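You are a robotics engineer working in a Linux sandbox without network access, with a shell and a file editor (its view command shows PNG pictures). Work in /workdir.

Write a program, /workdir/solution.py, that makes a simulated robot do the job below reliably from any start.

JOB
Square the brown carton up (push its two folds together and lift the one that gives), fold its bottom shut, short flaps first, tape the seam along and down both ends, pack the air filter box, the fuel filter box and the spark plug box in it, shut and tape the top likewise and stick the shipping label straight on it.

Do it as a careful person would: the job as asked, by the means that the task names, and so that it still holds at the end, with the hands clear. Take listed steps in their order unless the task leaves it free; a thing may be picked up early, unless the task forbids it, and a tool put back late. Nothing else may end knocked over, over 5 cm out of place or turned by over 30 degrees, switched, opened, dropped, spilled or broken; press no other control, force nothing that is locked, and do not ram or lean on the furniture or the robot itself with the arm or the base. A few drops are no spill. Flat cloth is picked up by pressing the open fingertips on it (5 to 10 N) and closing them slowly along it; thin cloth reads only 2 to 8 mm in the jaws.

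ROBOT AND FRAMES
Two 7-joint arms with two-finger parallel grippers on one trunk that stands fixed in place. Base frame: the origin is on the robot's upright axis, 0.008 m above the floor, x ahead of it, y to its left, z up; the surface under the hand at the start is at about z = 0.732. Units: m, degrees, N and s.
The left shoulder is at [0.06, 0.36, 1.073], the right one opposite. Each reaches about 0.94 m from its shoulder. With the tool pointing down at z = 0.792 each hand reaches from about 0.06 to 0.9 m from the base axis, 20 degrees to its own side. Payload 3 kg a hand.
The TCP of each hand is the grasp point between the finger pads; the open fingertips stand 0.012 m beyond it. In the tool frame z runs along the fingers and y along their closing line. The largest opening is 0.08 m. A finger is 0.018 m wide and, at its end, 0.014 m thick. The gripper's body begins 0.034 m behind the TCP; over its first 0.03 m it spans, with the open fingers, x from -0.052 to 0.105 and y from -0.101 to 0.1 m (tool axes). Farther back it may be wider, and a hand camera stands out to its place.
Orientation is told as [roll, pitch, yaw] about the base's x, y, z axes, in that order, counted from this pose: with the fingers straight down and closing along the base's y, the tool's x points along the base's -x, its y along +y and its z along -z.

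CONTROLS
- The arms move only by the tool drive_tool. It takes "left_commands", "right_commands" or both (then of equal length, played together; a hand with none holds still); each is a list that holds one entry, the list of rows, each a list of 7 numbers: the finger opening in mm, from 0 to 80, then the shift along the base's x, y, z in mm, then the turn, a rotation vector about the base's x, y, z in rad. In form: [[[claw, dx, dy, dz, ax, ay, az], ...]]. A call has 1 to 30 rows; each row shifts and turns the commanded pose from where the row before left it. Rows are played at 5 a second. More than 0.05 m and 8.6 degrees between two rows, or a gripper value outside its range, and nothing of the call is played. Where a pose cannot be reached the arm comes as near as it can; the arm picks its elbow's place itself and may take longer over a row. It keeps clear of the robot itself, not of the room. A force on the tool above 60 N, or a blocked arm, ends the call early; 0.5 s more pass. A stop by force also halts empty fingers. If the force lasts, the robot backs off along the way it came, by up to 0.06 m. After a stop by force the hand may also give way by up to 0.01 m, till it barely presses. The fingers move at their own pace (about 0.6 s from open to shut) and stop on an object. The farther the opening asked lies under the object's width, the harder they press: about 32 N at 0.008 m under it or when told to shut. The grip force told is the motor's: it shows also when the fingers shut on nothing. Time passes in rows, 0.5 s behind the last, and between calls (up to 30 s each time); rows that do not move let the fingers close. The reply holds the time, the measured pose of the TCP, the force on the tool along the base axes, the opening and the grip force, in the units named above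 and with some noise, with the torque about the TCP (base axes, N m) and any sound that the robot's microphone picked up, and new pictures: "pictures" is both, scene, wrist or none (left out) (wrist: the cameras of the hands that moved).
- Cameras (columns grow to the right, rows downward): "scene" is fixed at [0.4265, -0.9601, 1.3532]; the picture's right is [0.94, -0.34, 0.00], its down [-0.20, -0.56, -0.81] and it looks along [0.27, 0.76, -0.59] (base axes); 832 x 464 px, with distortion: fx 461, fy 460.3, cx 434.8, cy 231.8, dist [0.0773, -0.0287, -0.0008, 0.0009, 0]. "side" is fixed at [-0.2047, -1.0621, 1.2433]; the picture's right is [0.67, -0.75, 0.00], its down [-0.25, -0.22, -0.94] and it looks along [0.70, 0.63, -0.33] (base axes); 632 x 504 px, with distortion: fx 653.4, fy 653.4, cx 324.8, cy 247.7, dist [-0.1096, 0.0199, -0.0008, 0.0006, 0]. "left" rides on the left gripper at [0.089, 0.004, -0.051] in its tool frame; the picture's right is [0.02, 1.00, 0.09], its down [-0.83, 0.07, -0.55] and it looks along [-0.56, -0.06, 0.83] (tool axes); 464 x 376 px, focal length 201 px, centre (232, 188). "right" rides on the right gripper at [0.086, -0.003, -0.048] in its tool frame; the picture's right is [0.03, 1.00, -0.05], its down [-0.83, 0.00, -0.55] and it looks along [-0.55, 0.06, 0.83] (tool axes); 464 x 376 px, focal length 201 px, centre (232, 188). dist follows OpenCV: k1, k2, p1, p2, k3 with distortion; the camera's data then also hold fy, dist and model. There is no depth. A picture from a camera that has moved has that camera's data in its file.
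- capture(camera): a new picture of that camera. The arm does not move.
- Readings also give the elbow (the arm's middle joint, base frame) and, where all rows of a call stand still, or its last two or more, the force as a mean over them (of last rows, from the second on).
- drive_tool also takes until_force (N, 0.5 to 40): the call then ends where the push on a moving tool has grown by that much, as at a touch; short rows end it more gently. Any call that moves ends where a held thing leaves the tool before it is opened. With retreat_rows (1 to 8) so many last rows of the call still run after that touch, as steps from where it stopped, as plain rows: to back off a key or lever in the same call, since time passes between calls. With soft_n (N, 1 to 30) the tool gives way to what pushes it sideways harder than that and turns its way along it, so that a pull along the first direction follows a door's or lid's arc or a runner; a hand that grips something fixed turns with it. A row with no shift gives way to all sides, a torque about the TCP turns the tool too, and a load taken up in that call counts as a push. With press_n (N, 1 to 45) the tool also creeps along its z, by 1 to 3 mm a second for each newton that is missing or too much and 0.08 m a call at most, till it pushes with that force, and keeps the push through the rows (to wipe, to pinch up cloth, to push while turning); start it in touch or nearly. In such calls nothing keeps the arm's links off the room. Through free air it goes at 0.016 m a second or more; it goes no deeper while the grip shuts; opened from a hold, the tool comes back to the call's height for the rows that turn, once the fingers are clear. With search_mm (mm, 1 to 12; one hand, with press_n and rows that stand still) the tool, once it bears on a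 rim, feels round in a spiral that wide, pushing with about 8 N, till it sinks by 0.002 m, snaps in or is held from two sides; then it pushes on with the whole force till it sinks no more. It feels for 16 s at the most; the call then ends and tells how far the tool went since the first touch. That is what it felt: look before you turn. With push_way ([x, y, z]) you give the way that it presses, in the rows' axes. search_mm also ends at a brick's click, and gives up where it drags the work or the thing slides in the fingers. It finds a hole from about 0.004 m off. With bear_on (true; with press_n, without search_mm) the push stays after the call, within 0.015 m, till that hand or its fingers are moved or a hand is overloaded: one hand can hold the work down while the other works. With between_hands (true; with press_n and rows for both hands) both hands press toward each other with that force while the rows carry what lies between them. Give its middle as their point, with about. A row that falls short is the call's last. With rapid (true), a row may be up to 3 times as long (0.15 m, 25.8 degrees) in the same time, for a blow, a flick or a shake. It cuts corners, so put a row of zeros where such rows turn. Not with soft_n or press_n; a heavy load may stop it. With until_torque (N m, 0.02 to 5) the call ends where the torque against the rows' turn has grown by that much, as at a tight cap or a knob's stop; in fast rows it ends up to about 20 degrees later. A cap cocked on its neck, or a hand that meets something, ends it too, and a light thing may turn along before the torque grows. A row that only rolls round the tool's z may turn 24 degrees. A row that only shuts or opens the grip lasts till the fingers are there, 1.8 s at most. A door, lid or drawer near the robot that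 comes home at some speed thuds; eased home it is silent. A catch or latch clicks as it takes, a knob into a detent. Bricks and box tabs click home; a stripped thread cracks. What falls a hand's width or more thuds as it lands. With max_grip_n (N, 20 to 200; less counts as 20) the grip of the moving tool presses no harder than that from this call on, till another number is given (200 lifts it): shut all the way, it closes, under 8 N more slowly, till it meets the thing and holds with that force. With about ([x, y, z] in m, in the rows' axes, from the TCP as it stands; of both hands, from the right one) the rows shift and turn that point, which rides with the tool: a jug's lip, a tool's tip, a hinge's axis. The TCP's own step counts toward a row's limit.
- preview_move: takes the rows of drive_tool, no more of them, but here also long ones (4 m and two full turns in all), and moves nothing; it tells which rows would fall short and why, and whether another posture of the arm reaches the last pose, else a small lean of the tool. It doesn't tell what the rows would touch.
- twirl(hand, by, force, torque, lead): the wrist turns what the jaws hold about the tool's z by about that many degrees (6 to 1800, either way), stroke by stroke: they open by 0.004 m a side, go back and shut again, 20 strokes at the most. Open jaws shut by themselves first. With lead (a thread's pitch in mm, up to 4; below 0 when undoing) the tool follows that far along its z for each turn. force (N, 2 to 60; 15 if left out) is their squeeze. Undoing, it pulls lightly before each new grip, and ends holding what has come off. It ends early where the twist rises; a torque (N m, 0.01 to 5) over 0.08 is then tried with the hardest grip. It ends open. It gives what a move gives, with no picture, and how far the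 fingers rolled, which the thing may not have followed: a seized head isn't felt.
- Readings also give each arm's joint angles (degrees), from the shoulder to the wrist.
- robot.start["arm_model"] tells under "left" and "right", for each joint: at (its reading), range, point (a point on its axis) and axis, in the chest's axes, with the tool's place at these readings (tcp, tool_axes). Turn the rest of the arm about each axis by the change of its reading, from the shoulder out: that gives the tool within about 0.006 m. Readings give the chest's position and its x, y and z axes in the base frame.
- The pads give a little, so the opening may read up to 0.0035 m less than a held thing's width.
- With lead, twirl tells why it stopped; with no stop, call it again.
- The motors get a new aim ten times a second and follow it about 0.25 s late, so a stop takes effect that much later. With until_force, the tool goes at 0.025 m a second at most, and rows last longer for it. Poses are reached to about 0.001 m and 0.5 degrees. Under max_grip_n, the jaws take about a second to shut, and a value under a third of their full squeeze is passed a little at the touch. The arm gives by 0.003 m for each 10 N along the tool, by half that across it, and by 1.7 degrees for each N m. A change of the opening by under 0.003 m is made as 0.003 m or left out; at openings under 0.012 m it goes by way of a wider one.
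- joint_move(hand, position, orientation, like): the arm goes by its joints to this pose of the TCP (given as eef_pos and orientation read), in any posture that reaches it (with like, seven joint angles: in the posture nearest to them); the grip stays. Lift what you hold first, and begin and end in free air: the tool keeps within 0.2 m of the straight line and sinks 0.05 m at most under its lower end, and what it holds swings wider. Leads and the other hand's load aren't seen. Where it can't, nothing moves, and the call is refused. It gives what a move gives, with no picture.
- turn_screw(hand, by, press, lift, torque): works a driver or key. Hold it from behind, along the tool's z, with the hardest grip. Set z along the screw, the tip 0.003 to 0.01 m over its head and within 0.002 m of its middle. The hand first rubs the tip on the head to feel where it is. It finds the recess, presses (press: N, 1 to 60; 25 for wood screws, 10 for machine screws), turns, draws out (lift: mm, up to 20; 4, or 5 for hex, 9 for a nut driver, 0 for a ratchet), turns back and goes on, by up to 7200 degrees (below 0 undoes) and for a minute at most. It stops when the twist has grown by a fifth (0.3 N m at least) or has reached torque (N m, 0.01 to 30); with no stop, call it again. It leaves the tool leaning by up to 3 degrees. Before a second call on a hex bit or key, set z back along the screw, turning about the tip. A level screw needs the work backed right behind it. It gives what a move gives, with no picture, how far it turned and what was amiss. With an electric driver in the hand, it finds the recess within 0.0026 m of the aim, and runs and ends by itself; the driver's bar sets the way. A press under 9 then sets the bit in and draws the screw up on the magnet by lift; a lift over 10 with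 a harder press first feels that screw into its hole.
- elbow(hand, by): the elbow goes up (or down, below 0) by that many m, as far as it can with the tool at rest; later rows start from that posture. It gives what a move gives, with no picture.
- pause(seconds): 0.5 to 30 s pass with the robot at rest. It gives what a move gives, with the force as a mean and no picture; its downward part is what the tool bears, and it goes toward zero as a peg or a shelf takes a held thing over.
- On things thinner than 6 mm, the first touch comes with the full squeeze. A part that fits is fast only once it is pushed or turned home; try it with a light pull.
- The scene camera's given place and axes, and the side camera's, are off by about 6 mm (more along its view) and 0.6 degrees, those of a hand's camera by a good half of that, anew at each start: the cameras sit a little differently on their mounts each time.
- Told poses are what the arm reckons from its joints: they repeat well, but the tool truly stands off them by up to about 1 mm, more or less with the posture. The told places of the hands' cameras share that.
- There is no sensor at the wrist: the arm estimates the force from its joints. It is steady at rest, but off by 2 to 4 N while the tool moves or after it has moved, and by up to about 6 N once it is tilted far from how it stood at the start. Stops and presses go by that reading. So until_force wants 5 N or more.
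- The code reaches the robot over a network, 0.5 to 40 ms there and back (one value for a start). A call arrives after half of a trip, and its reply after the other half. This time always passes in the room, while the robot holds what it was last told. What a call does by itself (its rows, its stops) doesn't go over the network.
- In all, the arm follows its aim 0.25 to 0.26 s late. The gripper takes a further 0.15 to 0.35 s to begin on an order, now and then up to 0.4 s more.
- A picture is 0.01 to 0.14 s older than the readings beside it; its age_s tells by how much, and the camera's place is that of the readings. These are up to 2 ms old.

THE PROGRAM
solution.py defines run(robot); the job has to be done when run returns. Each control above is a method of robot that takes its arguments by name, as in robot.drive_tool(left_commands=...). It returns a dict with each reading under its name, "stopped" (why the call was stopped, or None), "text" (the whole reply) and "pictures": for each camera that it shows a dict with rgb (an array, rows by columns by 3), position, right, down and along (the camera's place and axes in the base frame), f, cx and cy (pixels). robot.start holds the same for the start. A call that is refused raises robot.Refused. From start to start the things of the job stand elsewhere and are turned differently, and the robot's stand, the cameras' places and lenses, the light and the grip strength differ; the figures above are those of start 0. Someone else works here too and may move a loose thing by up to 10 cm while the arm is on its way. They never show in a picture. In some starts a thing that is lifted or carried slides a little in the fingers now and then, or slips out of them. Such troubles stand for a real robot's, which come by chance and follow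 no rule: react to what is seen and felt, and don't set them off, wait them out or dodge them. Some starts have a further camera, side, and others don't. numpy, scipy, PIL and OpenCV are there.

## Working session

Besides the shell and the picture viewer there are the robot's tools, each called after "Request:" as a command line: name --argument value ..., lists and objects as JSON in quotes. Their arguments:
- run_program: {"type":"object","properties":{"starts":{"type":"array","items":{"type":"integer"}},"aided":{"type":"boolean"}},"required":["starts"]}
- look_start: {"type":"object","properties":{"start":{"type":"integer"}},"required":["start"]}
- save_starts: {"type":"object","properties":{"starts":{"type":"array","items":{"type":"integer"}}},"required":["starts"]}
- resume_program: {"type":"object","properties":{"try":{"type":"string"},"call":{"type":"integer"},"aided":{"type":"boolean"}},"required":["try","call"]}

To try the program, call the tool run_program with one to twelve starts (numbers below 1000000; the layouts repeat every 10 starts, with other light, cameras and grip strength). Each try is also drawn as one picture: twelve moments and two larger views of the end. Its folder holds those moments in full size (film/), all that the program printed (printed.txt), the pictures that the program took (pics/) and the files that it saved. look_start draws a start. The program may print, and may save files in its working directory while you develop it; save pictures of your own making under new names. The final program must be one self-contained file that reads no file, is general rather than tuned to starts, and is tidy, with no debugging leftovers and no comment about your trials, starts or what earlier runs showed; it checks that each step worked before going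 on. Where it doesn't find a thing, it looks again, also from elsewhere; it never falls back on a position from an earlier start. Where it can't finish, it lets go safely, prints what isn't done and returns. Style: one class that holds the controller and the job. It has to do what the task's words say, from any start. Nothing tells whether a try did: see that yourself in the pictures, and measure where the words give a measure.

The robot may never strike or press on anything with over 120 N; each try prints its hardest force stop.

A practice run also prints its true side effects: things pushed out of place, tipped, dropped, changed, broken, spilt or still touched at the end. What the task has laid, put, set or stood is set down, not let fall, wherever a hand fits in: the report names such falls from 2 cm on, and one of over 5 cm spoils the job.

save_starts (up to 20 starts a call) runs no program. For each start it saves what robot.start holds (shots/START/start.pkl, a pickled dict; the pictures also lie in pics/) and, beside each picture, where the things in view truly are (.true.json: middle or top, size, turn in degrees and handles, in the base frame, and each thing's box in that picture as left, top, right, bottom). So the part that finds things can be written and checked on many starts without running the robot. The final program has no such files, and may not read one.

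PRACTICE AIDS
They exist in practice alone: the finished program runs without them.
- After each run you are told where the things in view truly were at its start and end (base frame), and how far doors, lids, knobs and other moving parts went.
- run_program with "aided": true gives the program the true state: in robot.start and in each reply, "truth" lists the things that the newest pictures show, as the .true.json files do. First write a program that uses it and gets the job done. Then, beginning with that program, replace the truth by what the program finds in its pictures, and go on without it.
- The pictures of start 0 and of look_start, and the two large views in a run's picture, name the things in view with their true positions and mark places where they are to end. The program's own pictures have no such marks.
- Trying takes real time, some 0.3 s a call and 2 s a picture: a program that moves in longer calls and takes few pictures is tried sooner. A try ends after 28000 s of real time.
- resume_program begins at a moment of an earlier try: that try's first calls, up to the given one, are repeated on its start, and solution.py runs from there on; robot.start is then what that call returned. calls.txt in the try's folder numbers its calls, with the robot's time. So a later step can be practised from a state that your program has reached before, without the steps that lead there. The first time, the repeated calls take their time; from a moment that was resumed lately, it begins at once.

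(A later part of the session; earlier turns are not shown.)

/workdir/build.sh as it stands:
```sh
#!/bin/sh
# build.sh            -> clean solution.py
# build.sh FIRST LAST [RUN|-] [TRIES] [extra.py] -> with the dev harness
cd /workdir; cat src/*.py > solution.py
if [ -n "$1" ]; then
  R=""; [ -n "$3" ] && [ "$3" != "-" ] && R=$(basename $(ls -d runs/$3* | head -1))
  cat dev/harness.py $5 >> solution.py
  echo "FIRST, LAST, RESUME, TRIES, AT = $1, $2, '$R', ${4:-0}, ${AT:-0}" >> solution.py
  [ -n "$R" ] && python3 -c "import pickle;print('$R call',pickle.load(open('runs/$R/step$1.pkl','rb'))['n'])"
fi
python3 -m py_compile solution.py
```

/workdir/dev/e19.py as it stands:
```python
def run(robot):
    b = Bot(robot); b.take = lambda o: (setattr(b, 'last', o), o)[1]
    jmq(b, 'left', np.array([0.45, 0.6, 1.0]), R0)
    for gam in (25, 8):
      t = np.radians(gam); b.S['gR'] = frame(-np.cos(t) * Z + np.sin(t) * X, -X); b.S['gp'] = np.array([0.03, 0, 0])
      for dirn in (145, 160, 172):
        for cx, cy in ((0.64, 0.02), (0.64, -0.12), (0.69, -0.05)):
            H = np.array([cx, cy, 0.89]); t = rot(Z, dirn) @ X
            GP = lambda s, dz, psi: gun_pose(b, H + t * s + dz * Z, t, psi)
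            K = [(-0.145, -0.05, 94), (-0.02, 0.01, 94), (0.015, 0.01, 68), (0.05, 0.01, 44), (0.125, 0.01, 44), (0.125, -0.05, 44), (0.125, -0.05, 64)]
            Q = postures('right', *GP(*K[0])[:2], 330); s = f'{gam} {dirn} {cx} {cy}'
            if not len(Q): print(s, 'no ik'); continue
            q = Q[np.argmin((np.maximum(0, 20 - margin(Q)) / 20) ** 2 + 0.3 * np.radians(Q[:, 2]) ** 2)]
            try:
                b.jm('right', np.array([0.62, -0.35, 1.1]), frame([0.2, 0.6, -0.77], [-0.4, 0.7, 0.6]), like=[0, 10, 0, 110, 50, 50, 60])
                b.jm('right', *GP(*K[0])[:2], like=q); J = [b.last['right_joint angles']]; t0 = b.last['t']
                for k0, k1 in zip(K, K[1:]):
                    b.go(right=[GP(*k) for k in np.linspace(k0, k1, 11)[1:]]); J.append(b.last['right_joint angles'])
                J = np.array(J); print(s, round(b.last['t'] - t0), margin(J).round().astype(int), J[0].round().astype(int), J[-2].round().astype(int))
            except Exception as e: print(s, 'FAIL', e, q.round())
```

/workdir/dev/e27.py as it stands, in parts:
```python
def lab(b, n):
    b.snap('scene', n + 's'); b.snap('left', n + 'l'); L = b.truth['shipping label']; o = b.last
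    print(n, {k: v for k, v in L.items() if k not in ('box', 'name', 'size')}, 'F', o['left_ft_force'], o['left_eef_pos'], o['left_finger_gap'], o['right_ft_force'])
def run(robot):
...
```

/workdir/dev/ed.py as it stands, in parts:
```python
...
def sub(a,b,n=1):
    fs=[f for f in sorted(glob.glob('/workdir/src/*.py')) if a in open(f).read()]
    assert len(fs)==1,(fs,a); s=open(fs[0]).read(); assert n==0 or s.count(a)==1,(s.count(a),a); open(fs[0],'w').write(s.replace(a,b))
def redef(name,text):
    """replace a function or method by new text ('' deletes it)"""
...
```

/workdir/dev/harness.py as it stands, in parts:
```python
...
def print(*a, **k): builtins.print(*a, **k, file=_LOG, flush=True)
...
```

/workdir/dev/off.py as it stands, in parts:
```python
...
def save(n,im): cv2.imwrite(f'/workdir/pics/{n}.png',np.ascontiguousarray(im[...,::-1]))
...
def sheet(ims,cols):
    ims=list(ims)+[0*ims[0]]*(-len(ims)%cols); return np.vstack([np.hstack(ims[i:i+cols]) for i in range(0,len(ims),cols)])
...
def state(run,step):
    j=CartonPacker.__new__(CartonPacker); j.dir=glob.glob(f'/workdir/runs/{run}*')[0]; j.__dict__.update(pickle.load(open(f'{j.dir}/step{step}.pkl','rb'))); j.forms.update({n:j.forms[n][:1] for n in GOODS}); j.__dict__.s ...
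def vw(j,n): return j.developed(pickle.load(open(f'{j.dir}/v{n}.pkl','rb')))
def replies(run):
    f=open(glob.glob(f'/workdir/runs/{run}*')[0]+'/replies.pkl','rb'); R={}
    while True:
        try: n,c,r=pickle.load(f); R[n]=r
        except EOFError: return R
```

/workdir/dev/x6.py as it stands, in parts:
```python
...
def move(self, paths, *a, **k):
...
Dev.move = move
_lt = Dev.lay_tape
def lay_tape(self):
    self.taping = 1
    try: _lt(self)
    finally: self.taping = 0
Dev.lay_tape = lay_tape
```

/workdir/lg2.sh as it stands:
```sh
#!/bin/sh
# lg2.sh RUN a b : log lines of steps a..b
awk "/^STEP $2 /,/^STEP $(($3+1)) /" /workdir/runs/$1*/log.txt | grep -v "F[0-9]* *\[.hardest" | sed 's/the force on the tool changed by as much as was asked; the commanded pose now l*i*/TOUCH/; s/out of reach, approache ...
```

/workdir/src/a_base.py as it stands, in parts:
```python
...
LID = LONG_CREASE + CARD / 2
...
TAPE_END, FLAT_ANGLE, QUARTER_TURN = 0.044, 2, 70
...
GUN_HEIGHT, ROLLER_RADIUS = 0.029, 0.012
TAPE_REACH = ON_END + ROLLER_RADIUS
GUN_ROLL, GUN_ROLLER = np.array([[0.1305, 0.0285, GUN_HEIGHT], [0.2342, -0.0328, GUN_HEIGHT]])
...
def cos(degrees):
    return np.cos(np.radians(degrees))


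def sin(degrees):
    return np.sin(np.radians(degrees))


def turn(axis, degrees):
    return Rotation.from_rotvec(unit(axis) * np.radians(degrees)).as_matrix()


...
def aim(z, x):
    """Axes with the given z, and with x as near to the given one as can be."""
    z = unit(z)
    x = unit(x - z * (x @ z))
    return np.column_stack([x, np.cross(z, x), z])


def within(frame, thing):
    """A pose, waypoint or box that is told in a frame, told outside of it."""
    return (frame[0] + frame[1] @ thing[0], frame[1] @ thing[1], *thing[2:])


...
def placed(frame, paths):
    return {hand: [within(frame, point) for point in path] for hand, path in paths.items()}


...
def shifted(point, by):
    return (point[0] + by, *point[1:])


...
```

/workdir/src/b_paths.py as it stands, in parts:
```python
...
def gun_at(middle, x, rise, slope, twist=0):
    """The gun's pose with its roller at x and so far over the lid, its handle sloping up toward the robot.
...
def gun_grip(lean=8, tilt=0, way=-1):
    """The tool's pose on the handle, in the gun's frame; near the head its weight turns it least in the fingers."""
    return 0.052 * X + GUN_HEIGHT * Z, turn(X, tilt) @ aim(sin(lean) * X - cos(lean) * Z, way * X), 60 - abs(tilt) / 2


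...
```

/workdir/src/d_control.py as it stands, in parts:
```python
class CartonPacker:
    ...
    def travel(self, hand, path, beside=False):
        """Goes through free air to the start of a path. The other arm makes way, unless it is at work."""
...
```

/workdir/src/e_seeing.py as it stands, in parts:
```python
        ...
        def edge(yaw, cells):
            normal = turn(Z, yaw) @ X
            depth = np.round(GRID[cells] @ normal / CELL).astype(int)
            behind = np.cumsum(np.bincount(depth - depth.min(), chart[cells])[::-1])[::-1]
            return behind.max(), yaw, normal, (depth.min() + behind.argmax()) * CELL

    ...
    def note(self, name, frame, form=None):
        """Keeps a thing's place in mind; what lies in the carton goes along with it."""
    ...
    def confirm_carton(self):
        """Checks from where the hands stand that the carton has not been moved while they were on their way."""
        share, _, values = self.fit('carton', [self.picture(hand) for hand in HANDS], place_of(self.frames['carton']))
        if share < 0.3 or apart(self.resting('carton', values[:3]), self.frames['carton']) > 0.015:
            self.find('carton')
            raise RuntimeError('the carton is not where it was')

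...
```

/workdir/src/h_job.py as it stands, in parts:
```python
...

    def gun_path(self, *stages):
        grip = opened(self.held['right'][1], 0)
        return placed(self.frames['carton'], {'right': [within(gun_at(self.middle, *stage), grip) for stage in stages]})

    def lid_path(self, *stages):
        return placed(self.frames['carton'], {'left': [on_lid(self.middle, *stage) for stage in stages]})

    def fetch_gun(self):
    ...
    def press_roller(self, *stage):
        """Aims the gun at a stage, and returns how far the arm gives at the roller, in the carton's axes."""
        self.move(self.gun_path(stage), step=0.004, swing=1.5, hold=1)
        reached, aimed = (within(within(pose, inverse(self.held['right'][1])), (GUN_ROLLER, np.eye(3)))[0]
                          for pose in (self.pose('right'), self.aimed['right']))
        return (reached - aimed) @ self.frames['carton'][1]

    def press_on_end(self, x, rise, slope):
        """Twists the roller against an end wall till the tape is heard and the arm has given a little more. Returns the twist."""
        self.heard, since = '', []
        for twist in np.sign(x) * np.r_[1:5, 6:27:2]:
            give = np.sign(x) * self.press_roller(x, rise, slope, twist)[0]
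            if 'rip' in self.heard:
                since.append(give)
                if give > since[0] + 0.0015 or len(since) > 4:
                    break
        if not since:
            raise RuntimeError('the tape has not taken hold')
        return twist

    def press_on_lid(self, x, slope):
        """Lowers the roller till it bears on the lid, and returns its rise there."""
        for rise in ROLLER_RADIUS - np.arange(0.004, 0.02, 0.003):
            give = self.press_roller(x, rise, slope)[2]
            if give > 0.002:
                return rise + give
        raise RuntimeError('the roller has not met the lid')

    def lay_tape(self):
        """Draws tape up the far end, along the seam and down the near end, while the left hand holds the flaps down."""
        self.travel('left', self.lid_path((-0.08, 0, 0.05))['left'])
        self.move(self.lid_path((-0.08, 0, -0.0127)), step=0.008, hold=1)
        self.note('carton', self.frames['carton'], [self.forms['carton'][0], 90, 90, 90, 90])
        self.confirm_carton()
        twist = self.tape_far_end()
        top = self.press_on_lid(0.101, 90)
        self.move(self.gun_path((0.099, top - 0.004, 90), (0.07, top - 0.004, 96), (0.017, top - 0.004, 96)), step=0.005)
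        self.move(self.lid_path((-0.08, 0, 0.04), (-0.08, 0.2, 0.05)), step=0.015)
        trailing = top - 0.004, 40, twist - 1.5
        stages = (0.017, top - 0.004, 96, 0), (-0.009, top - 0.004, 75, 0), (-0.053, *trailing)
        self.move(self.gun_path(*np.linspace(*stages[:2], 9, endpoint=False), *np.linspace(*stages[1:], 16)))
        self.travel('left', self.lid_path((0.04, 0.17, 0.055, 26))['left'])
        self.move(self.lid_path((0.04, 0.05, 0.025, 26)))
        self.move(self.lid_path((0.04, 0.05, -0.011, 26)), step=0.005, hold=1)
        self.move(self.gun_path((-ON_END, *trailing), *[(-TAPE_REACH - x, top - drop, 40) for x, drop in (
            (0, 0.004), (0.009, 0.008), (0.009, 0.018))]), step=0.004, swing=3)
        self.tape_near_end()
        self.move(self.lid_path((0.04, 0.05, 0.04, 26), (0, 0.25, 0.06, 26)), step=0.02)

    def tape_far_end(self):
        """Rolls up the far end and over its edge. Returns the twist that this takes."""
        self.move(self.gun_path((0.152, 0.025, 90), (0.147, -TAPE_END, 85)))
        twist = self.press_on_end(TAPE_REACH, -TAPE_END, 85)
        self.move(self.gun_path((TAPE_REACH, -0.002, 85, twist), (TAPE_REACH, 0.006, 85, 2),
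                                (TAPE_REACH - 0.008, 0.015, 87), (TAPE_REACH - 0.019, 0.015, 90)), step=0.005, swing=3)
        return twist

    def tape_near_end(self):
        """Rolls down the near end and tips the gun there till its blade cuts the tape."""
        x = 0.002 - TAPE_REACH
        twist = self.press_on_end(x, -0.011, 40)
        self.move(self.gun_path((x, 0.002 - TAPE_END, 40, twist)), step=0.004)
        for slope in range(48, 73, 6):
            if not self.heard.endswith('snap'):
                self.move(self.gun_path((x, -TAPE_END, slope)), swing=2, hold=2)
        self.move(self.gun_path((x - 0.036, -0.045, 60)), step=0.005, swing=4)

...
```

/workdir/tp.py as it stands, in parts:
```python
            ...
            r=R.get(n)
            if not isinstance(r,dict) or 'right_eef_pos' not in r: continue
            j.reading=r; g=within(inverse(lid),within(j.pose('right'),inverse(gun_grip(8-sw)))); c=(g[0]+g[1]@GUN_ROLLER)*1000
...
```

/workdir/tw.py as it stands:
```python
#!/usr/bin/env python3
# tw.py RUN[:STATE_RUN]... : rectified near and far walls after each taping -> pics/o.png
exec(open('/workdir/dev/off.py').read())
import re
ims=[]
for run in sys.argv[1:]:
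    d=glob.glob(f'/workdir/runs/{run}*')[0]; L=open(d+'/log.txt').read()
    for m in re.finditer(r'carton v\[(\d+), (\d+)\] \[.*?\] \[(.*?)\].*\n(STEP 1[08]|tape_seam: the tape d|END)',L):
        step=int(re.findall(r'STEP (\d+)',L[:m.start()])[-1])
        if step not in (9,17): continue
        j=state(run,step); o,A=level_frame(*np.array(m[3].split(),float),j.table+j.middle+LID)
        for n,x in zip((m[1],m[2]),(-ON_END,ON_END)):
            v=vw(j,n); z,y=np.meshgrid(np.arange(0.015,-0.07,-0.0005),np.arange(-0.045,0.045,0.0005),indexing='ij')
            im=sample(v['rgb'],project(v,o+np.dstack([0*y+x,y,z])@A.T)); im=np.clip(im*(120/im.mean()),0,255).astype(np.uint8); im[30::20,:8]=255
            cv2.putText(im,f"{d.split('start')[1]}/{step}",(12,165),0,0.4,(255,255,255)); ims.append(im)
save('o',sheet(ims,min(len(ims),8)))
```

```bash
cd /workdir && grep -A60 confirm runs/119_start116/log.txt | cut -c1-130
```

```text
  [283] confirm 0.73 2
[285] told (147,-45,85) true (147,-44,85) y0 grip 53 F1,0 M0.44 g1 
[287] told (127,-45,85) true (128,-43,84) y-1 grip 54 F4,0 M-0.19 g1 
[289] told (123,-45,86) true (129,-44,84) y-1 grip 53 F3,0 M-0.31 g4 
[291] told (121,-44,87) true (128,-43,84) y-1 grip 53 F3,0 M-0.39 g4 
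[293] told (117,-43,88) true (128,-43,84) y0 grip 53 F4,-1 M-0.39 g10 
[295] told (112,-42,89) true (128,-44,85) y-4 grip 52 F3,-1 M-0.39 g14 
[297] told (106,-41,91) true (127,-44,85) y-3 grip 52 F2,1 M-0.48 g23 
[299] told (100,-40,94) true (127,-44,85) y-4 grip 52 F2,0 M-0.39 g30 
[301] told (94,-37,96) true (128,-44,85) y-4 grip 52 F4,1 M-0.42 g39 rip
[303] told (88,-36,97) true (127,-45,85) y-4 grip 51 F5,-1 M-0.39 g46 
[305] told (81,-34,99) true (128,-46,85) y-5 grip 50 F4,1 M-0.47 g55 
[307] told (76,-32,101) true (128,-46,85) y-4 grip 50 F3,-0 M-0.30 g65 
[309] told (70,-30,103) true (130,-47,84) y-6 grip 49 F3,0 M-0.37 g71 
[311] told (111,15,89) true (121,7,86) y-12 grip 46 F4,3 M-0.33 g10 rip
[313] told (106,7,89) true (129,-2,82) y-13 grip 45 F3,1 M-0.34 g20 
[315] told (105,4,89) true (128,-5,82) y-13 grip 45 F3,-1 M-0.50 g20 
[317] told (105,2,89) true (127,-8,82) y-14 grip 44 F4,0 M-0.36 g20 
[319] told (105,-2,89) true (127,-11,82) y-14 grip 45 F2,0 M-0.35 g20 
[321] told (105,-6,89) true (127,-15,82) y-14 grip 45 F2,0 M-0.35 g20 
[323] told (105,-8,89) true (127,-17,82) y-14 grip 45 F2,0 M-0.34 g20 
tape_seam: the roller has not met the lid
   [324] drive_tool F5  ['heard: snap']
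  [333] gun v[333] [0.98] [ 0.685 -0.673 23.109] [] true at [-3.8  1.  28.7] yaw -0.1
RuntimeError: the roller has not met the lid
```

```bash
cd /workdir && W=200 ./lg2.sh 118_start115 9 9 | head -20; python3 - <<'E'
exec(open('/workdir/dev/off.py').read())
R=replies('118_start115')
for n in range(338,350):
    r=R[n]
    if 'right_eef_pos' in r: print(n, r['t'], np.round(r['right_eef_pos'],3), r['right_joint angles'], np.round(r['right_ft_force']), [l[:150] for l in r['text'].splitlines() if 'reach' in l or 'allow' in l])
E
```

```text
STEP 9 taping the bottom (call 301, t 636, cpu 25)
 [306] gun v[304, 306] [0.95] [ 0.802 -0.504 -27.109] [] true at [ 0.2 1.1 28.5] yaw 0.1
 [308] gun v[308] [0.95] [ 0.804 -0.503 -27.711] [] true at [-0.5 -0.7 28.5] yaw 0.7
 [320] carton v[318, 320] [0.91] [ 0.675 -0.018 -10.657] [87.8 53.5 88.7 53.1 90. ] true th 87.7 at [ -0.1 0.6 125.7] yaw -0.2 tilt 0.1 flaps [53, 90, 53, 94]
 [322] grip v[322] [0.92, 0.92, 0.92, 0.03, 0.93, 0.92, 0.93, 0.04, 0.75, 0.92, 0.92, 0.91, 0.74, 0.93, 0.92, 0.05] [-0.2 0. -0.3] -10.5
 [327] confirm 0.88 2
 [348] drive_tool F20 ['right hand OOR: row 3 (row 3: joint 6 at its end (1 is at the shoulder); short by 0.004 m and 1.0 degrees)']
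tape_seam: the right hand fell short of its aim
 [353] drive_tool F5 ['heard: snap']
 [355] drive_tool F2 stopped in row 5 (right hand): the held thing left the tool; the commanded pose is now the measured one ['heard: thud']
 [360] gun v[357, 360] [0.05, 0.95, 0.21, 0.32, 0.37] [ 0.953 -0.343 -108.485] [] true at [ 0. 0.4 28.5] yaw -0.5
 [363] gun v[363] [0.85] [ 0.953 -0.344 -108.834] [] true at [-0.5 -0.4 28.5] yaw -0.2
 [371] gun v[371] [0.88] [ 0.953 -0.345 -108.807] [] true at [-2. -0.5 28.5] yaw -0.2
 [382] gun v[382] [0.91] [ 0.781 -0.48 -79.025] [] true at [ 0.1 -0.3 28.5] yaw 1.0
 [384] gun v[384] [1.0] [ 0.781 -0.48 -78.989] [] true at [-0.1 -0.3 28.5] yaw 1.0
 [392] gun v[392] [1.0] [ 0.781 -0.48 -79.003] [] true at [-0.6 -0.2 28.5] yaw 1.0
 [402] carton v[400, 402] [0.92] [ 0.665 -0.018 -10.151] [87.8 89.5 90. 87.9 90. ] true th 87.6 at [ 0. 0.8 125.7] yaw -0.4 tilt 0.1 flaps [90, 92, 90, 94]
 [404] grip v[404] [0.92, 0.92, 0.92, 0.92, 0.92, 0.92, 0.92, 0.06, 0.91, 0.92, 0.92, 0.93, 0.87, 0.92, 0.77, 0.03] [0.3 0. 0.1] -10.3
 [408] confirm 0.87 1
 [439] drive_tool F20 ['heard: snap']
338 694.9 [ 0.807 -0.044  1.117] [-21.8, 50.8, 56.0, 77.2, 39.0, 41.5, 85.5] [ 2. -1. 15.] ["right joints allow a turn about the tool's z of: [40.0, -340.0]"]
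339 698.6 [ 0.744 -0.03   1.112] [-29.3, 43.4, 61.4, 93.1, 47.4, 38.0, 85.0] [ 3. -1.  8.] ["right joints allow a turn about the tool's z of: [40.0, -350.0]"]
340 702.8 [ 0.744 -0.03   1.111] [-29.3, 43.4, 61.4, 93.0, 47.4, 38.1, 85.1] [ 1. -1.  8.] ["left joints allow a turn about the tool's z of: [220.0, -120.0]"]
341 708.4 [0.508 0.014 1.076] [-45.9, 79.5, 100.2, 143.9, 35.6, -33.1, 30.7] [ 1. -1.  4.] ["right joints allow a turn about the tool's z of: [90.0, -330.0]"]
342 710.9 [0.508 0.014 1.076] [-45.9, 79.3, 100.3, 143.8, 35.7, -33.1, 30.8] [ 1. -1.  5.] []
343 712.2 [0.508 0.014 1.076] [-45.9, 79.3, 100.3, 143.8, 35.7, -33.1, 30.8] [ 1. -0.  4.] ["left joints allow a turn about the tool's z of: [330.0, -40.0]"]
344 714.5 [0.508 0.014 1.076] [-45.9, 79.4, 100.2, 143.8, 35.7, -33.1, 30.8] [ 2. -1.  4.] ["left joints allow a turn about the tool's z of: [330.0, -40.0]"]
345 720.3 [0.438 0.022 1.063] [-48.7, 55.9, 89.2, 155.7, -5.9, -33.4, 80.2] [-3. -0.  9.] ["right joints allow a turn about the tool's z of: [0.0, 0.0]"]
346 721.8 [0.451 0.02  1.053] [-47.9, 61.1, 89.1, 154.4, 0.0, -33.2, 69.9] [-3.  0.  6.] ["right joints allow a turn about the tool's z of: [60.0, -290.0]"]
347 722.7 [0.451 0.02  1.052] [-47.9, 63.1, 90.2, 154.4, 3.5, -33.3, 65.6] [-1. -1.  5.] ["right joints allow a turn about the tool's z of: [60.0, -300.0]"]
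348 723.9 [0.449 0.02  1.045] [-47.3, 59.7, 86.3, 154.6, -5.6, -33.7, 74.2] [-1.  0.  6.] ['right hand out of reach, approached as far as the arm can: row 3 (row 3: joint 6 at its end (1 is at the shoulder); short by 0.004 m and 1.0 degrees)', "right joints allow a turn about the tool's z of: [70.0, -290.0]"]
349 725.2 [0.449 0.019 1.045] [-47.2, 59.6, 86.3, 154.6, -5.6, -33.7, 74.2] [-2.  1.  6.] ["left joints allow a turn about the tool's z of: [330.0, -40.0]"]
```

```bash
cd /workdir && cat src/f_planning.py; grep -n "def closing_work" -A32 src/*.py | cut -d- -f3-
```

```text
    # ------------------------------------------------------------ planning

    def burden(self, frame, paths, room, footing):
        """How hard some work is at a place, and the spheres that it sweeps there."""
        swept, strain = [placed_spheres(frame, room)], 0
        for hand, path in placed(frame, paths).items():
            joints, strains = easiest(hand, path, 40)
            strain = max(strain, min(strains.max(), 10 + np.isinf(strains).sum()))
            swept.append(arm_spheres(hand, joints[np.isfinite(strains)]).reshape(-1, 4))
        swept = np.vstack(swept)
        tight = max(0.03 - clearance(swept, self.obstacles('carton', *GOODS)), 0)
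        overhang = max(0.005 - self.inset(corners(within(frame, footing))).min(), 0)
        return strain + (tight / 0.02) ** 2 + (overhang / 0.025) ** 2, swept

    def best_place_for(self, work, places, reluctance):
        """The place that suits some work best: the best of the given ones, and then of those next to it."""
        def cost(place):
            return self.burden(level_frame(*place, self.table), *work)[0] + reluctance(place)

        best = min(places, key=cost)
        for steps in ((0.015, 0.025, 5), (0.007, 0.012, 2.5)):
            best = min((np.add(best, np.multiply(steps, way)) for way in itertools.product((0, -1, 1), repeat=3)), key=cost)
        return level_frame(*best, self.table)

    def choose_places(self):
        """Where the carton is squared up and where it is closed: within reach of both arms and clear of all that stays."""
        squaring, closing = squaring_work(), closing_work()
        now, flat = self.frames['carton'], filled(FLAT_CARTON, 0.006)
        fixed = self.obstacles('carton', *GOODS)
        room = min(clearance(placed_spheres(now, flat), fixed), 0.015)

        def slide(place):
            return np.vstack([placed_spheres(blend(now, level_frame(*place, self.table), share), flat) for share in (0.2, 0.5, 1)])

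        def sliding(place):
            far = np.linalg.norm((np.array(place) - place_of(now)) / (0.5, 0.5, 60))
            return far + 0.3 * (far > 0.001) + (max(room - clearance(slide(place), fixed), 0) / 0.006) ** 2

        self.work_place = self.best_place_for(closing, itertools.product((0.62, 0.65, 0.68), np.arange(-0.25, 0.16, 0.05), (-20, -10)),
                                              lambda place: (place[1] + 0.08) ** 2 * 8 + ((place[2] + 14) / 25) ** 2)
        places = itertools.product((0.64, 0.68, 0.72), np.arange(-0.2, 0.21, 0.05), (-105, -93, -81, -69))
        self.squaring_place = self.best_place_for(squaring, [place_of(now), *places], sliding)
        self.swept = np.vstack([self.burden(self.work_place, *closing)[1], self.burden(self.squaring_place, *squaring)[1],
                                slide(place_of(self.squaring_place))])
        self.swept = self.swept[self.swept[:, 2] - self.swept[:, 3] < self.table + 0.09]

    def grips(self, name):
        """The ways to take a thing, as (hand, waypoint in its frame, reluctance); those without reluctance suit its use."""
        if name == 'gun':
            height, slope, roll = GUN_STANCES[self.stances[name]]
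            return [('right', within(gun_lying(height, slope), shifted(gun_grip(lean, tilt, way), -0.033 * bool(roll or lean == 30) * X)),
                     abs(lean - 8) / 100 + abs(tilt) / 40)
                    for lean, way in ((8, -1), (-12, -1), (30, -1), (25, 1)) for tilt in (0, -15, 15, -24, 24, -32, 32)]
        size = 2 * self.model(name, self.forms[name])[1][0][2]
        return [(hand, box_grip(size, way, lean), abs(lean - 27) / 200) for hand in HANDS for way in (1, -1) for lean in (27, 0, 45)]

    def handiness(self, name, frame):
        """The cost of the easiest grip on a thing that lies at a place."""
        return self.grip_costs(self.grips(name), frame, self.obstacles(name)).min()

    def grip_costs(self, grips, frame, obstacles):
        """How hard each grip is for a thing that lies at a place."""
        costs = np.array([reluctance for *_, reluctance in grips], float)
        for hand, opening in {(hand, grip[2]) for hand, grip, _ in grips}:
            rows = np.flatnonzero([(grip[0], grip[1][2]) == (hand, opening) for grip in grips])
            joints, strain = easiest(hand, [shifted(within(frame, grips[i][1]), rise * Z) for rise in (0, 0.05) for i in rows], 60)
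            costs[rows] += strain.reshape(2, -1).max(0)
            reached = np.flatnonzero(np.isfinite(costs[rows]))
            spheres = arm_spheres(hand, joints[reached], opening)
            descent = spheres + np.outer(np.linspace(0, 0.1, 4), [0, 0, 1, 0])[:, None, None]
            room = np.minimum(distances(descent, obstacles).min((0, 2)), (spheres[:, :-4, 2] - spheres[:, :-4, 3]).min(1) - self.table)
            costs[rows[reached]] += (np.maximum(0.01 - room, 0) / 0.01) ** 2 + IMPOSSIBLE * (room < -0.009)
        return costs

    def release(self, name, hand, grip, frame):
        """How hard it is to set a thing down at a place, and the tool's pose there. What stands on an edge or end is tipped over."""
        body = np.vstack([corners(box) for box in self.model(name, self.forms[name])[2]]) - grip[0]
        tipping = {1: (-38,), 3: (38,)} if name == 'gun' else dict.fromkeys((1, 2), (-44, 44))
        tilts = tipping.get(self.stances[name], (0, -15, 15, -24, 24))
        grips = [(hand, shifted(settled(grip, tilt), -(grip[0][2] + (body @ turn(X, tilt)[2]).min()) * Z), abs(tilt) / 20) for tilt in tilts]
        costs = self.grip_costs(grips, frame, self.obstacles(name))
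        return costs.min(), grips[costs.argmin()][1]

    def free_places(self, near, radius):
        """Places on the table that are free so far around, the nearest first."""
        places = GRID[::6, ::6].reshape(-1, 3) + self.table * Z
        places = places[(self.inset(places) > radius) & (places[:, 0] < 0.9)]
        return (place for place in places[np.argsort(np.linalg.norm(places - near, axis=1))]
                if clearance(np.r_[place, radius], self.obstacles()) > 0)

    def awkwardness(self, name, frame):
        """How badly a place suits a thing that has to stay out of the way and be taken later."""
        boxes = [within(frame, box) for box in self.model(name, self.forms[name])[2]]
        inside = self.inset(np.vstack([corners(box) for box in boxes])).min()
        cost = (max(0.02 - min(clearance(self.swept, boxes), inside + 0.01), 0) / 0.012) ** 2
        if cost > 4:
            return cost
        later = [within(self.work_place, box) for box in standing_carton(LID, 90, (-55, 0, -55, 0))]
        proper = [grip for grip in self.grips(name) if not grip[2]]
        return cost + min(self.grip_costs(proper, frame, self.obstacles(name, 'carton') + later).min(), 4)

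    def handy_place(self, name, presses):
        """A place near by where a thing can be gripped, and the best of presses(way) to slide it there."""
        now, own, others = self.frames[name], filled(self.model(name, self.forms[name])[2][0]), self.obstacles(name)

        def cost(slide):
            goal, usable = slide
            way = np.vstack([placed_spheres(blend(now, goal, share), own) for share in (0.4, 0.7, 1)])
            room = min(clearance(way, others), self.inset(way[:, :3]).min())
            return (min(max(self.handiness(name, blend(now, goal, share)) for share in (0.8, 1)), 30 * np.linalg.norm(goal[0][:2]))
                    + 3 * apart(now, goal) + (max(0.02 - room, 0) / 0.012) ** 2
                    + sum(self.grip_costs(usable, frame, others) for frame in (now, goal)).min())

        slides = []
        for way in (turn(Z, yaw) @ X for yaw in range(0, 360, 15)):
            choices = presses(way)
            costs = self.grip_costs(choices, now, others)
            usable = [choices[i] for i in np.argsort(costs)[:16] if costs[i] < IMPOSSIBLE]
            slides += [(within(now, (far * way, np.eye(3))), usable) for far in (0.04, 0.07, 0.1, 0.14, 0.2) if usable]
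        return min(slides, key=cost, default=(now, []))

    def place_clear_of(self, name):
        """A place near by for the standing carton that leaves a hand the most room at a thing."""
        now, body = self.frames['carton'], filled(block((LENGTH, WIDTH, 0.05)))
        own = np.vstack([filled(box) for box in self.boxes[name]])
        pinch = pinching_paths(self.middle, (-50, -50), 0, 0), body, block((LENGTH, WIDTH, 0))

        def cost(shift):
            outside = self.obstacles('carton', *[other for other in GOODS if self.in_carton(self.frames[other][0])])
            room = min(clearance(placed_spheres(shifted(now, share * shift), body), outside) for share in (0.3, 0.6, 1))
            return (self.burden(shifted(now, shift), *pinch)[0] + (max(0.01 - room, 0) / 0.01) ** 2
                    - 20 * separation(placed_spheres(shifted(now, shift), body), own))

        return shifted(now, min((far * turn(Z, yaw) @ X for far in (0.06, 0.1, 0.14) for yaw in range(0, 360, 15)), key=cost))

    def parking_place(self, name):
        """A good place for a thing that it can be carried to from where it lies."""
        grips, others, now = self.grips(name), self.obstacles(name), self.frames[name]
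        here = self.grip_costs(grips, now, others)
        usable = np.argsort(here)[:8]
        own = np.vstack([filled(box) for box in self.model(name, self.forms[name])[2]])
        best = np.inf, now
        for place in self.free_places(now[0], 0.0 if name == 'gun' else 0.04):
            far = 2 * np.linalg.norm(place - now[0])
            if far + here.min() > best[0]:
                break
            for yaw in np.arange(-90, 91, 30):
                frame = place, turn(Z, yaw) @ now[1]
                cost = far + abs(yaw) / 600 + (max(0.03 - clearance(placed_spheres(frame, own), others), 0) / 0.012) ** 2
                cost += self.awkwardness(name, frame) if cost < min(best[0], 4) else np.inf
                if cost + here.min() < min(best[0], IMPOSSIBLE):
                    there = self.grip_costs([(grips[i][0], settled(grips[i][1]), 0) for i in usable], frame, others)
                    best = min(best, (cost + np.maximum(here[usable], there).min(), frame), key=lambda choice: choice[0])
        return best[1]
src/c_vision.py:75:def closing_work():
    paths = [clamping_paths(-Y, ON_SIDE, [(ON_FLAPS * Z, 45, 0.03), (0.185 * Z, 0, 0), (ON_END * Z, -45, 0.03),
                                          (ON_END * Z - 0.035 * X, 60, 0.03), (0.087 * Z, -30, 0.03)])]
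    crosswise = 0 * X, turn(Z, -QUARTER_TURN)
    paths.append(placed(crosswise, clamping_paths(X, ON_END, [(0.17 * Z, -50, 0), (ON_FLAPS * Z, -70, 0.03)])))
    pinch = pinching_paths(ON_FLAPS, (0, 0), 0, 0)
    paths += [pinch, placed(crosswise, pinch)]
    stowing = shifted(packing_poses('spark plug box', 'left', 0.01)[-1], 0.012 * X)
    paths.append({'left': [within(stowing, box_grip(GOODS['spark plug box'], 1))]})
    room = [within((0 * X, turn(Z, -yaw)), block((2 * ON_END, 2 * ON_SIDE, 0.02), base=0.03)) for yaw in np.linspace(0, QUARTER_TURN, 4)]
    for middle in (ON_FLAPS, LID):
        guns = [gun_at(middle, *stage) for stage in ((0.153, 0.08, 96), (0.145, -0.05, 96), (0.02, 0.009, 96), (-0.05, 0.006, 40),
                                                     (-0.131, 0, 40), (-0.122, -0.045, 40), (-0.15, -0.045, 58))]
        room += [within(guns[1], box) for box in GUN_BODY[1:3]]
        paths += [long_flap_paths(middle, [(-0.012, 0.09, 20), pulling_out(85), (0.09, 0.018, 45), pushing_in(100)]),
                  short_flap_paths(middle, [(0, 0.085, 0.008), (0, 0.05, 0.008), (90, 0.03, 0), (160, 0.03, 0)]),
                  {'right': [within(gun, gun_grip()) for gun in guns] + [within(gun_at(middle, -TAPE_REACH, -0.01, 40, -20), gun_grip(19))],
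                   'left': [on_lid(middle, -0.08, 0, 0), on_lid(middle, 0.04, 0.05, 0, 26)]}]
    return joined(*paths), np.vstack([filled(box) for box in room]), block((LENGTH, WIDTH, 0))


def flipping_work():
    return {'right': flipping_path()}, filled(block((0.34, 0.17, 0.06), 0.1)), block((0.42, 0.17, 0), 0.06)


def labelling_work():
    paths = placed(LABEL_PLACE, {hand: [*laying_path(SIDE[hand]), pressing(0.04 * X, 0, 0, 0)] for hand in HANDS})
    clamp = clamping_paths(-Y, ON_SIDE, [(0.08 * Z, 0, gap) for gap in (0.03, -0.008)])
    return joined(paths, clamp), filled(block((LENGTH, WIDTH, 0.05))), block((LENGTH, WIDTH, 0))


# ---------------------------------------------------------------- pictures
# A view is a picture with its camera's pose, its tones (warmth, greenness, lightness) and the mask of
```

```bash
cd /workdir && cat dev/ed.py && cp -r src dev/src_118 && python3 - <<'E'
exec(open('/workdir/dev/ed.py').read())
redef('gun_at','''def gun_at(middle, x, rise, slope):
    """The gun's pose with its roller at x and so far over the lid, its handle sloping up toward the robot."""
    axes = aim(-Y, cos(slope) * X - sin(slope) * Z)
    return x * X + (middle + LID + rise) * Z - axes @ GUN_ROLLER, axes
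''')
sub("{'right': [within(gun, gun_grip()) for gun in guns] + [within(gun_at(middle, -TAPE_REACH, -0.01, 40, -20), gun_grip(19))],",
    "{'right': [within(gun, gun_grip()) for gun in guns] + [within(guns[4], gun_grip(19))],")
redef('gun_path','''    def gun_path(self, *stages):
        """A stage's twist about the fingers presses the roller on: the gun stays as it is, while the arm or the jaws give."""
        def point(x, rise, slope, twist=0):
            return within(within(gun_at(self.middle, x, rise, slope), self.held['right'][1]), (0 * X, turn(Z, twist), 0))

        return placed(self.frames['carton'], {'right': [point(*stage) for stage in stages]})
''')
sub("if give > since[0] + 0.0015 or len(since) > 4:","if give > since[0] + 0.0015 or len(since) > 2:")
redef('press_on_lid','''    def press_on_lid(self, x):
        """Lowers the roller till it bears on the lid, which tells how far the gun has slid in the fingers."""
        for rise in ROLLER_RADIUS - np.arange(-0.005, 0.02, 0.003):
            give = self.press_roller(x, rise, 90)[2]
            if give > 0.002:
                self.held['right'] = 'gun', shifted(self.held['right'][1], (ROLLER_RADIUS - rise - give) * X)
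                return
        raise RuntimeError('the roller has not met the lid')
''')
redef('lay_tape','''    def lay_tape(self):
        """Draws tape up the far end, along the seam and down the near end, while the left hand holds the flaps down."""
        self.travel('left', self.lid_path((-0.08, 0, 0.05))['left'])
        self.move(self.lid_path((-0.08, 0, -0.0127)), step=0.008, hold=1)
        self.note('carton', self.frames['carton'], [self.forms['carton'][0], 90, 90, 90, 90])
        self.confirm_carton()
        self.tape_far_end()
        self.press_on_lid(0.101)
        down = ROLLER_RADIUS - 0.004
        self.move(self.gun_path((0.099, down, 90), (0.07, down, 96), (0.017, down, 96)), step=0.005)
        self.move(self.lid_path((-0.08, 0, 0.04), (-0.08, 0.2, 0.05)), step=0.015)
        self.move(self.gun_path(*np.linspace((0.017, down, 96), (-0.053, down - 0.003, 40), 25)))
        self.travel('left', self.lid_path((0.04, 0.17, 0.055, 26))['left'])
        self.move(self.lid_path((0.04, 0.05, 0.025, 26)))
        self.move(self.lid_path((0.04, 0.05, -0.011, 26)), step=0.005, hold=1)
        self.move(self.gun_path((-0.117, down - 0.003, 40)), step=0.004)
        self.tape_near_end()
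        self.move(self.lid_path((0.04, 0.05, 0.04, 26), (0, 0.25, 0.06, 26)), step=0.02)
''')
redef('tape_far_end','''    def tape_far_end(self):
        """Rolls up the far end and lifts the roller over its edge."""
        self.move(self.gun_path((0.152, 0.025, 90), (0.147, -TAPE_END, 85)))
        twist = self.press_on_end(TAPE_REACH, -TAPE_END, 85)
        self.move(self.gun_path((TAPE_REACH, -0.002, 85, twist)), step=0.005)
        self.move(self.gun_path((TAPE_REACH, 0.006, 85, 2), (TAPE_REACH, 0.02, 86), (TAPE_REACH - 0.008, 0.025, 88), (0.101, 0.025, 90)),
                  step=0.005, swing=3)
''')
sub('''        """Rolls down the near end and tips the gun there till its blade cuts the tape."""
        x = 0.002 - TAPE_REACH
''','''        """Goes round the near edge, rolls down that end and tips the gun there till its blade cuts the tape."""
        x = 0.002 - TAPE_REACH
        self.move(self.gun_path((x - 0.004, 0.009, 40), (x - 0.013, 0.005, 40), (x - 0.013, -0.006, 40)), step=0.004)
''')
E
AT=283 ./build.sh 9 9 118_start116 1 dev/x6.py
```

```text
import glob
def sub(a,b,n=1):
    fs=[f for f in sorted(glob.glob('/workdir/src/*.py')) if a in open(f).read()]
    assert len(fs)==1,(fs,a); s=open(fs[0]).read(); assert n==0 or s.count(a)==1,(s.count(a),a); open(fs[0],'w').write(s.replace(a,b))
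def redef(name,text):
    """replace a function or method by new text ('' deletes it)"""
    import re
    for f in sorted(glob.glob('/workdir/src/*.py')):
        L=open(f).read().split('\n')
        for i,l in enumerate(L):
            m=re.match(r'( *)def '+name+r'\(',l)
            if m and len(m[1])<=4:
                k=i+1
                while k<len(L) and (not L[k].strip() or len(L[k])-len(L[k].lstrip())>len(m[1])): k+=1
                if text:
                    while not L[k-1].strip(): k-=1
                open(f,'w').write('\n'.join(L[:i]+(text.strip('\n').split('\n') if text else [])+L[k:])); return
    raise KeyError(name)
118_start116 call 255
```

Request:
resume_program --try "118_start116" --call 283 --aided true

```text
start 116: the program ran to its end; ended at 719 s after 93 calls; force stops 0; side effects: none; picture: runs/120_start116/film.png
truly, at the start (base frame, m): brown carton middle [0.703, -0.138, 0.747], turned -86.0 degrees; air filter box middle [0.68, 0.252, 0.765], turned 167.0 degrees; brown carton inside top [0.658, -0.141, 0.824], turned -86.0 degrees; fuel filter box middle [0.796, 0.106, 0.765], turned 158.0 degrees; spark plug box middle [0.667, 0.139, 0.759], turned 64.0 degrees; shipping label middle [0.857, 0.215, 0.821], turned -113.0 degrees; brown carton back bottom flap middle [0.625, -0.294, 0.756], turned to 0.0 degrees (shut 90.0, open 0.0); brown carton right bottom flap middle [0.631, -0.329, 0.75], turned to -0.0 degrees (shut 90.0, open 0.0); brown carton back wall middle [0.714, -0.287, 0.756], turned to 178.0 degrees (shut 90.0, open 0.0); brown carton right wall middle [0.716, -0.323, 0.75], turned to 2.0 degrees (shut 90.0, open 0.0); brown carton front bottom flap middle [0.614, -0.144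, 0.747], turned to 0.0 degrees (shut 90.0, open 0.0); brown carton left bottom flap middle [0.616, -0.109, 0.754], turned to 0.0 degrees (shut 90.0, open 0.0); brown carton back top flap middle [0.802, -0.281, 0.756], turned to 0.0 degrees (shut 90.0, open 0.0); brown carton right top flap middle [0.801, -0.316, 0.75], turned to -0.0 degrees (shut 90.0, open 0.0); brown carton left wall middle [0.7, -0.103, 0.754], turned to 2.0 degrees (shut 90.0, open 0.0); brown carton front top flap middle [0.791, -0.131, 0.747], turned to 0.0 degrees (shut 90.0, open 0.0)
truly, at the end (base frame, m): brown carton middle [0.637, -0.163, 0.872], turned -9.0 degrees; air filter box middle [0.68, 0.252, 0.765], turned 167.0 degrees; brown carton inside top [0.649, -0.088, 0.917], turned -9.0 degrees; fuel filter box middle [0.756, 0.335, 0.765], turned 158.0 degrees; spark plug box middle [0.661, 0.361, 0.759], turned 65.0 degrees; shipping label middle [0.857, 0.215, 0.821], turned -113.0 degrees; brown carton right bottom flap middle [0.724, -0.098, 0.918], turned to 92.0 degrees (shut 90.0, open 0.0); brown carton left bottom flap middle [0.578, -0.078, 0.918], turned to 92.0 degrees (shut 90.0, open 0.0); brown carton front bottom flap middle [0.643, -0.126, 0.923], turned to 90.3 degrees (shut 90.0, open 0.0); brown carton back bottom flap middle [0.66, -0.05, 0.922], turned to 90.4 degrees (shut 90.0, open 0.0); brown carton right wall middle [0.762, -0.105, 0.872], turned to 88.1 degrees (shut 90.0, open 0.0); brown carton left wall middle [0.541, -0.071, 0.872], turned to 88.1 degrees (shut 90.0, open 0.0); brown carton back wall middle [0.665, -0.012, 0.872], turned to 91.9 degrees (shut 90.0, open 0.0); brown carton right top flap middle [0.762, -0.105, 0.787], turned to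 0.0 degrees (shut 90.0, open 0.0); brown carton left top flap middle [0.541, -0.071, 0.787], turned to -0.0 degrees (shut 90.0, open 0.0); brown carton front top flap middle [0.637, -0.163, 0.783], turned to 0.8 degrees (shut 90.0, open 0.0)
truly, parts that move: brown carton back bottom flap turns from 90 (shut) to 0 (open) degrees: 0 at the start, 0 to 90.4 on the way, 90.4 at the end; brown carton right bottom flap turns from 90 (shut) to 0 (open) degrees: -0 at the start, -0 to 92 on the way, 92 at the end; brown carton back wall turns from 90 (shut) to 0 (open) degrees: 178 at the start, 91.9 to 178 on the way, 91.9 at the end; brown carton right wall turns from 90 (shut) to 0 (open) degrees: 2 at the start, 2 to 88.1 on the way, 88.1 at the end; brown carton front bottom flap turns from 90 (shut) to 0 (open) degrees: 0 at the start, 0 to 90.4 on the way, 90.3 at the end; brown carton left bottom flap turns from 90 (shut) to 0 (open) degrees: 0 at the start, 0 to 92 on the way, 92 at the end; brown carton back top flap turns from 90 (shut) to 0 (open) degrees: 0 at the start, 0 to 1 on the way, 1 at the end; brown carton right top flap turns from 90 (shut) to 0 (open) degrees: -0 at the start, -0 to -0 on the way, 0 at the end
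```

```bash
cd /workdir && grep -A70 confirm runs/120_start116/log.txt | cut -c1-130; ./tw.py 120_start116
```

```text
  [283] confirm 0.73 2
[285] told (147,-45,85) true (147,-43,85) y0 grip 54 F-0,-0 M0.41 g1 
[287] told (126,-45,85) true (128,-43,84) y-2 grip 54 F2,-1 M-0.28 g1 
[289] told (123,-44,86) true (128,-43,84) y-1 grip 54 F3,-2 M-0.33 g4 
[291] told (121,-44,87) true (128,-44,85) y-4 grip 53 F2,-1 M-0.26 g4 
[293] told (118,-44,87) true (129,-44,84) y-4 grip 53 F2,-1 M-0.32 g7 
[295] told (111,-42,90) true (129,-44,84) y-4 grip 52 F3,2 M-0.35 g14 
[297] told (107,-42,91) true (129,-44,84) y-6 grip 53 F2,1 M-0.41 g20 
[299] told (101,-41,93) true (128,-45,85) y-6 grip 52 F4,0 M-0.24 g30 
[301] told (95,-39,95) true (129,-45,84) y-6 grip 52 F5,0 M-0.18 g36 
[303] told (89,-37,97) true (127,-45,85) y-7 grip 52 F3,-2 M-0.37 g42 rip
[305] told (84,-35,99) true (128,-46,85) y-7 grip 51 F4,1 M-0.37 g52 
[307] told (78,-33,101) true (128,-46,85) y-7 grip 50 F4,0 M-0.28 g62 
[309] told (77,9,101) true (126,-5,85) y-8 grip 50 F5,-1 M-0.43 g62 rip
[311] told (101,24,90) true (102,19,90) y-3 grip 47 F1,1 M0.29 g1 
[313] told (101,18,90) true (101,13,90) y-2 grip 47 F0,6 M0.37 g1 rip
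[315] told (101,18,90) true (102,13,90) y-4 grip 47 F0,10 M0.38 g1 
[317] told (15,12,96) true (14,12,97) y-2 grip 47 F2,9 M0.58 g1 rip, rip, rip
[320] told (-51,7,39) true (-47,13,37) y-3 grip 48 F-0,5 M-0.26 g4 rip, rip, rip
[325] told (-116,6,39) true (-110,12,37) y-4 grip 47 F-0,5 M-0.24 g7 rip, rip
[327] told (-136,-7,40) true (-140,-7,41) y-5 grip 48 F-1,0 M0.45 g4 
[329] told (-121,-10,39) true (-127,-12,41) y-3 grip 48 F-0,-0 M0.47 g4 
[331] told (-120,-8,38) true (-125,-10,40) y-5 grip 48 F-3,-1 M0.52 g4 
[333] told (-117,-7,38) true (-125,-12,40) y-5 grip 47 F-4,-0 M0.68 g7 
[335] told (-116,-5,37) true (-125,-12,40) y-5 grip 47 F-2,0 M0.75 g10 
[337] told (-111,-0,35) true (-124,-12,40) y-7 grip 46 F-3,-1 M0.80 g17 
[339] told (-107,4,33) true (-124,-12,40) y-7 grip 46 F-3,-2 M0.77 g26 
[341] told (-103,10,31) true (-124,-12,40) y-9 grip 46 F-3,-0 M0.89 g33 
[343] told (-99,14,29) true (-124,-12,40) y-10 grip 46 F-3,-1 M0.82 g39 
[345] told (-95,18,27) true (-124,-12,40) y-11 grip 46 F-2,-1 M1.00 g49 
[347] told (-92,23,26) true (-124,-13,40) y-11 grip 45 F-4,-1 M1.12 g55 
[349] told (-88,29,24) true (-123,-12,40) y-11 grip 45 F-5,-0 M1.17 g65 
[351] told (-85,33,22) true (-124,-14,40) y-9 grip 45 F-4,-1 M1.04 g74 rip
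[353] told (-82,39,20) true (-124,-16,41) y-12 grip 43 F-6,0 M1.27 g84 
[355] told (-79,43,18) true (-124,-16,41) y-14 grip 44 F-6,-1 M1.38 g97 
[357] told (-78,14,18) true (-124,-47,41) y-11 grip 43 F-5,1 M1.03 g97 rip, rip
[359] told (-123,-44,48) true (-133,-58,53) y0 grip 39 F-2,-1 M0.41 g14 
   [360] drive_tool F18  ['heard: snap']
[361] told (-124,-44,54) true (-128,-54,56) y1 grip 39 F-3,-1 M0.77 g7 snap
[363] told (-158,-45,60) true (-155,-53,60) y6 grip 37 F3,-2 M0.52 g1 
  [372] gun v[372] [0.97] [ 0.682 -0.673 23.462] [] true at [-3.8  0.2 28.7] yaw 0.5
  [376] carton v[374, 376] [0.86] [ 0.652 -0.088 -8.958] [88.  88.3 90.  89.  90. ] true th 88.1 at [ -0.3  -0.4 125.7] yaw 0.2 ti
END (call 376, t 719, cpu 4)
```

View /workdir/pics/o.png

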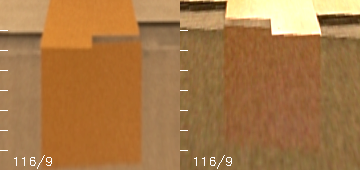

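```bash
cd /workdir && python3 - <<'E'
exec(open('/workdir/dev/off.py').read())
j=state('120_start116',10)
save('o2',sheet([cv2.resize(vw(j,n)['rgb'],None,fx=1.5,fy=1.5) for n in (374,376)],2))
E
```

```text
(no output)
```

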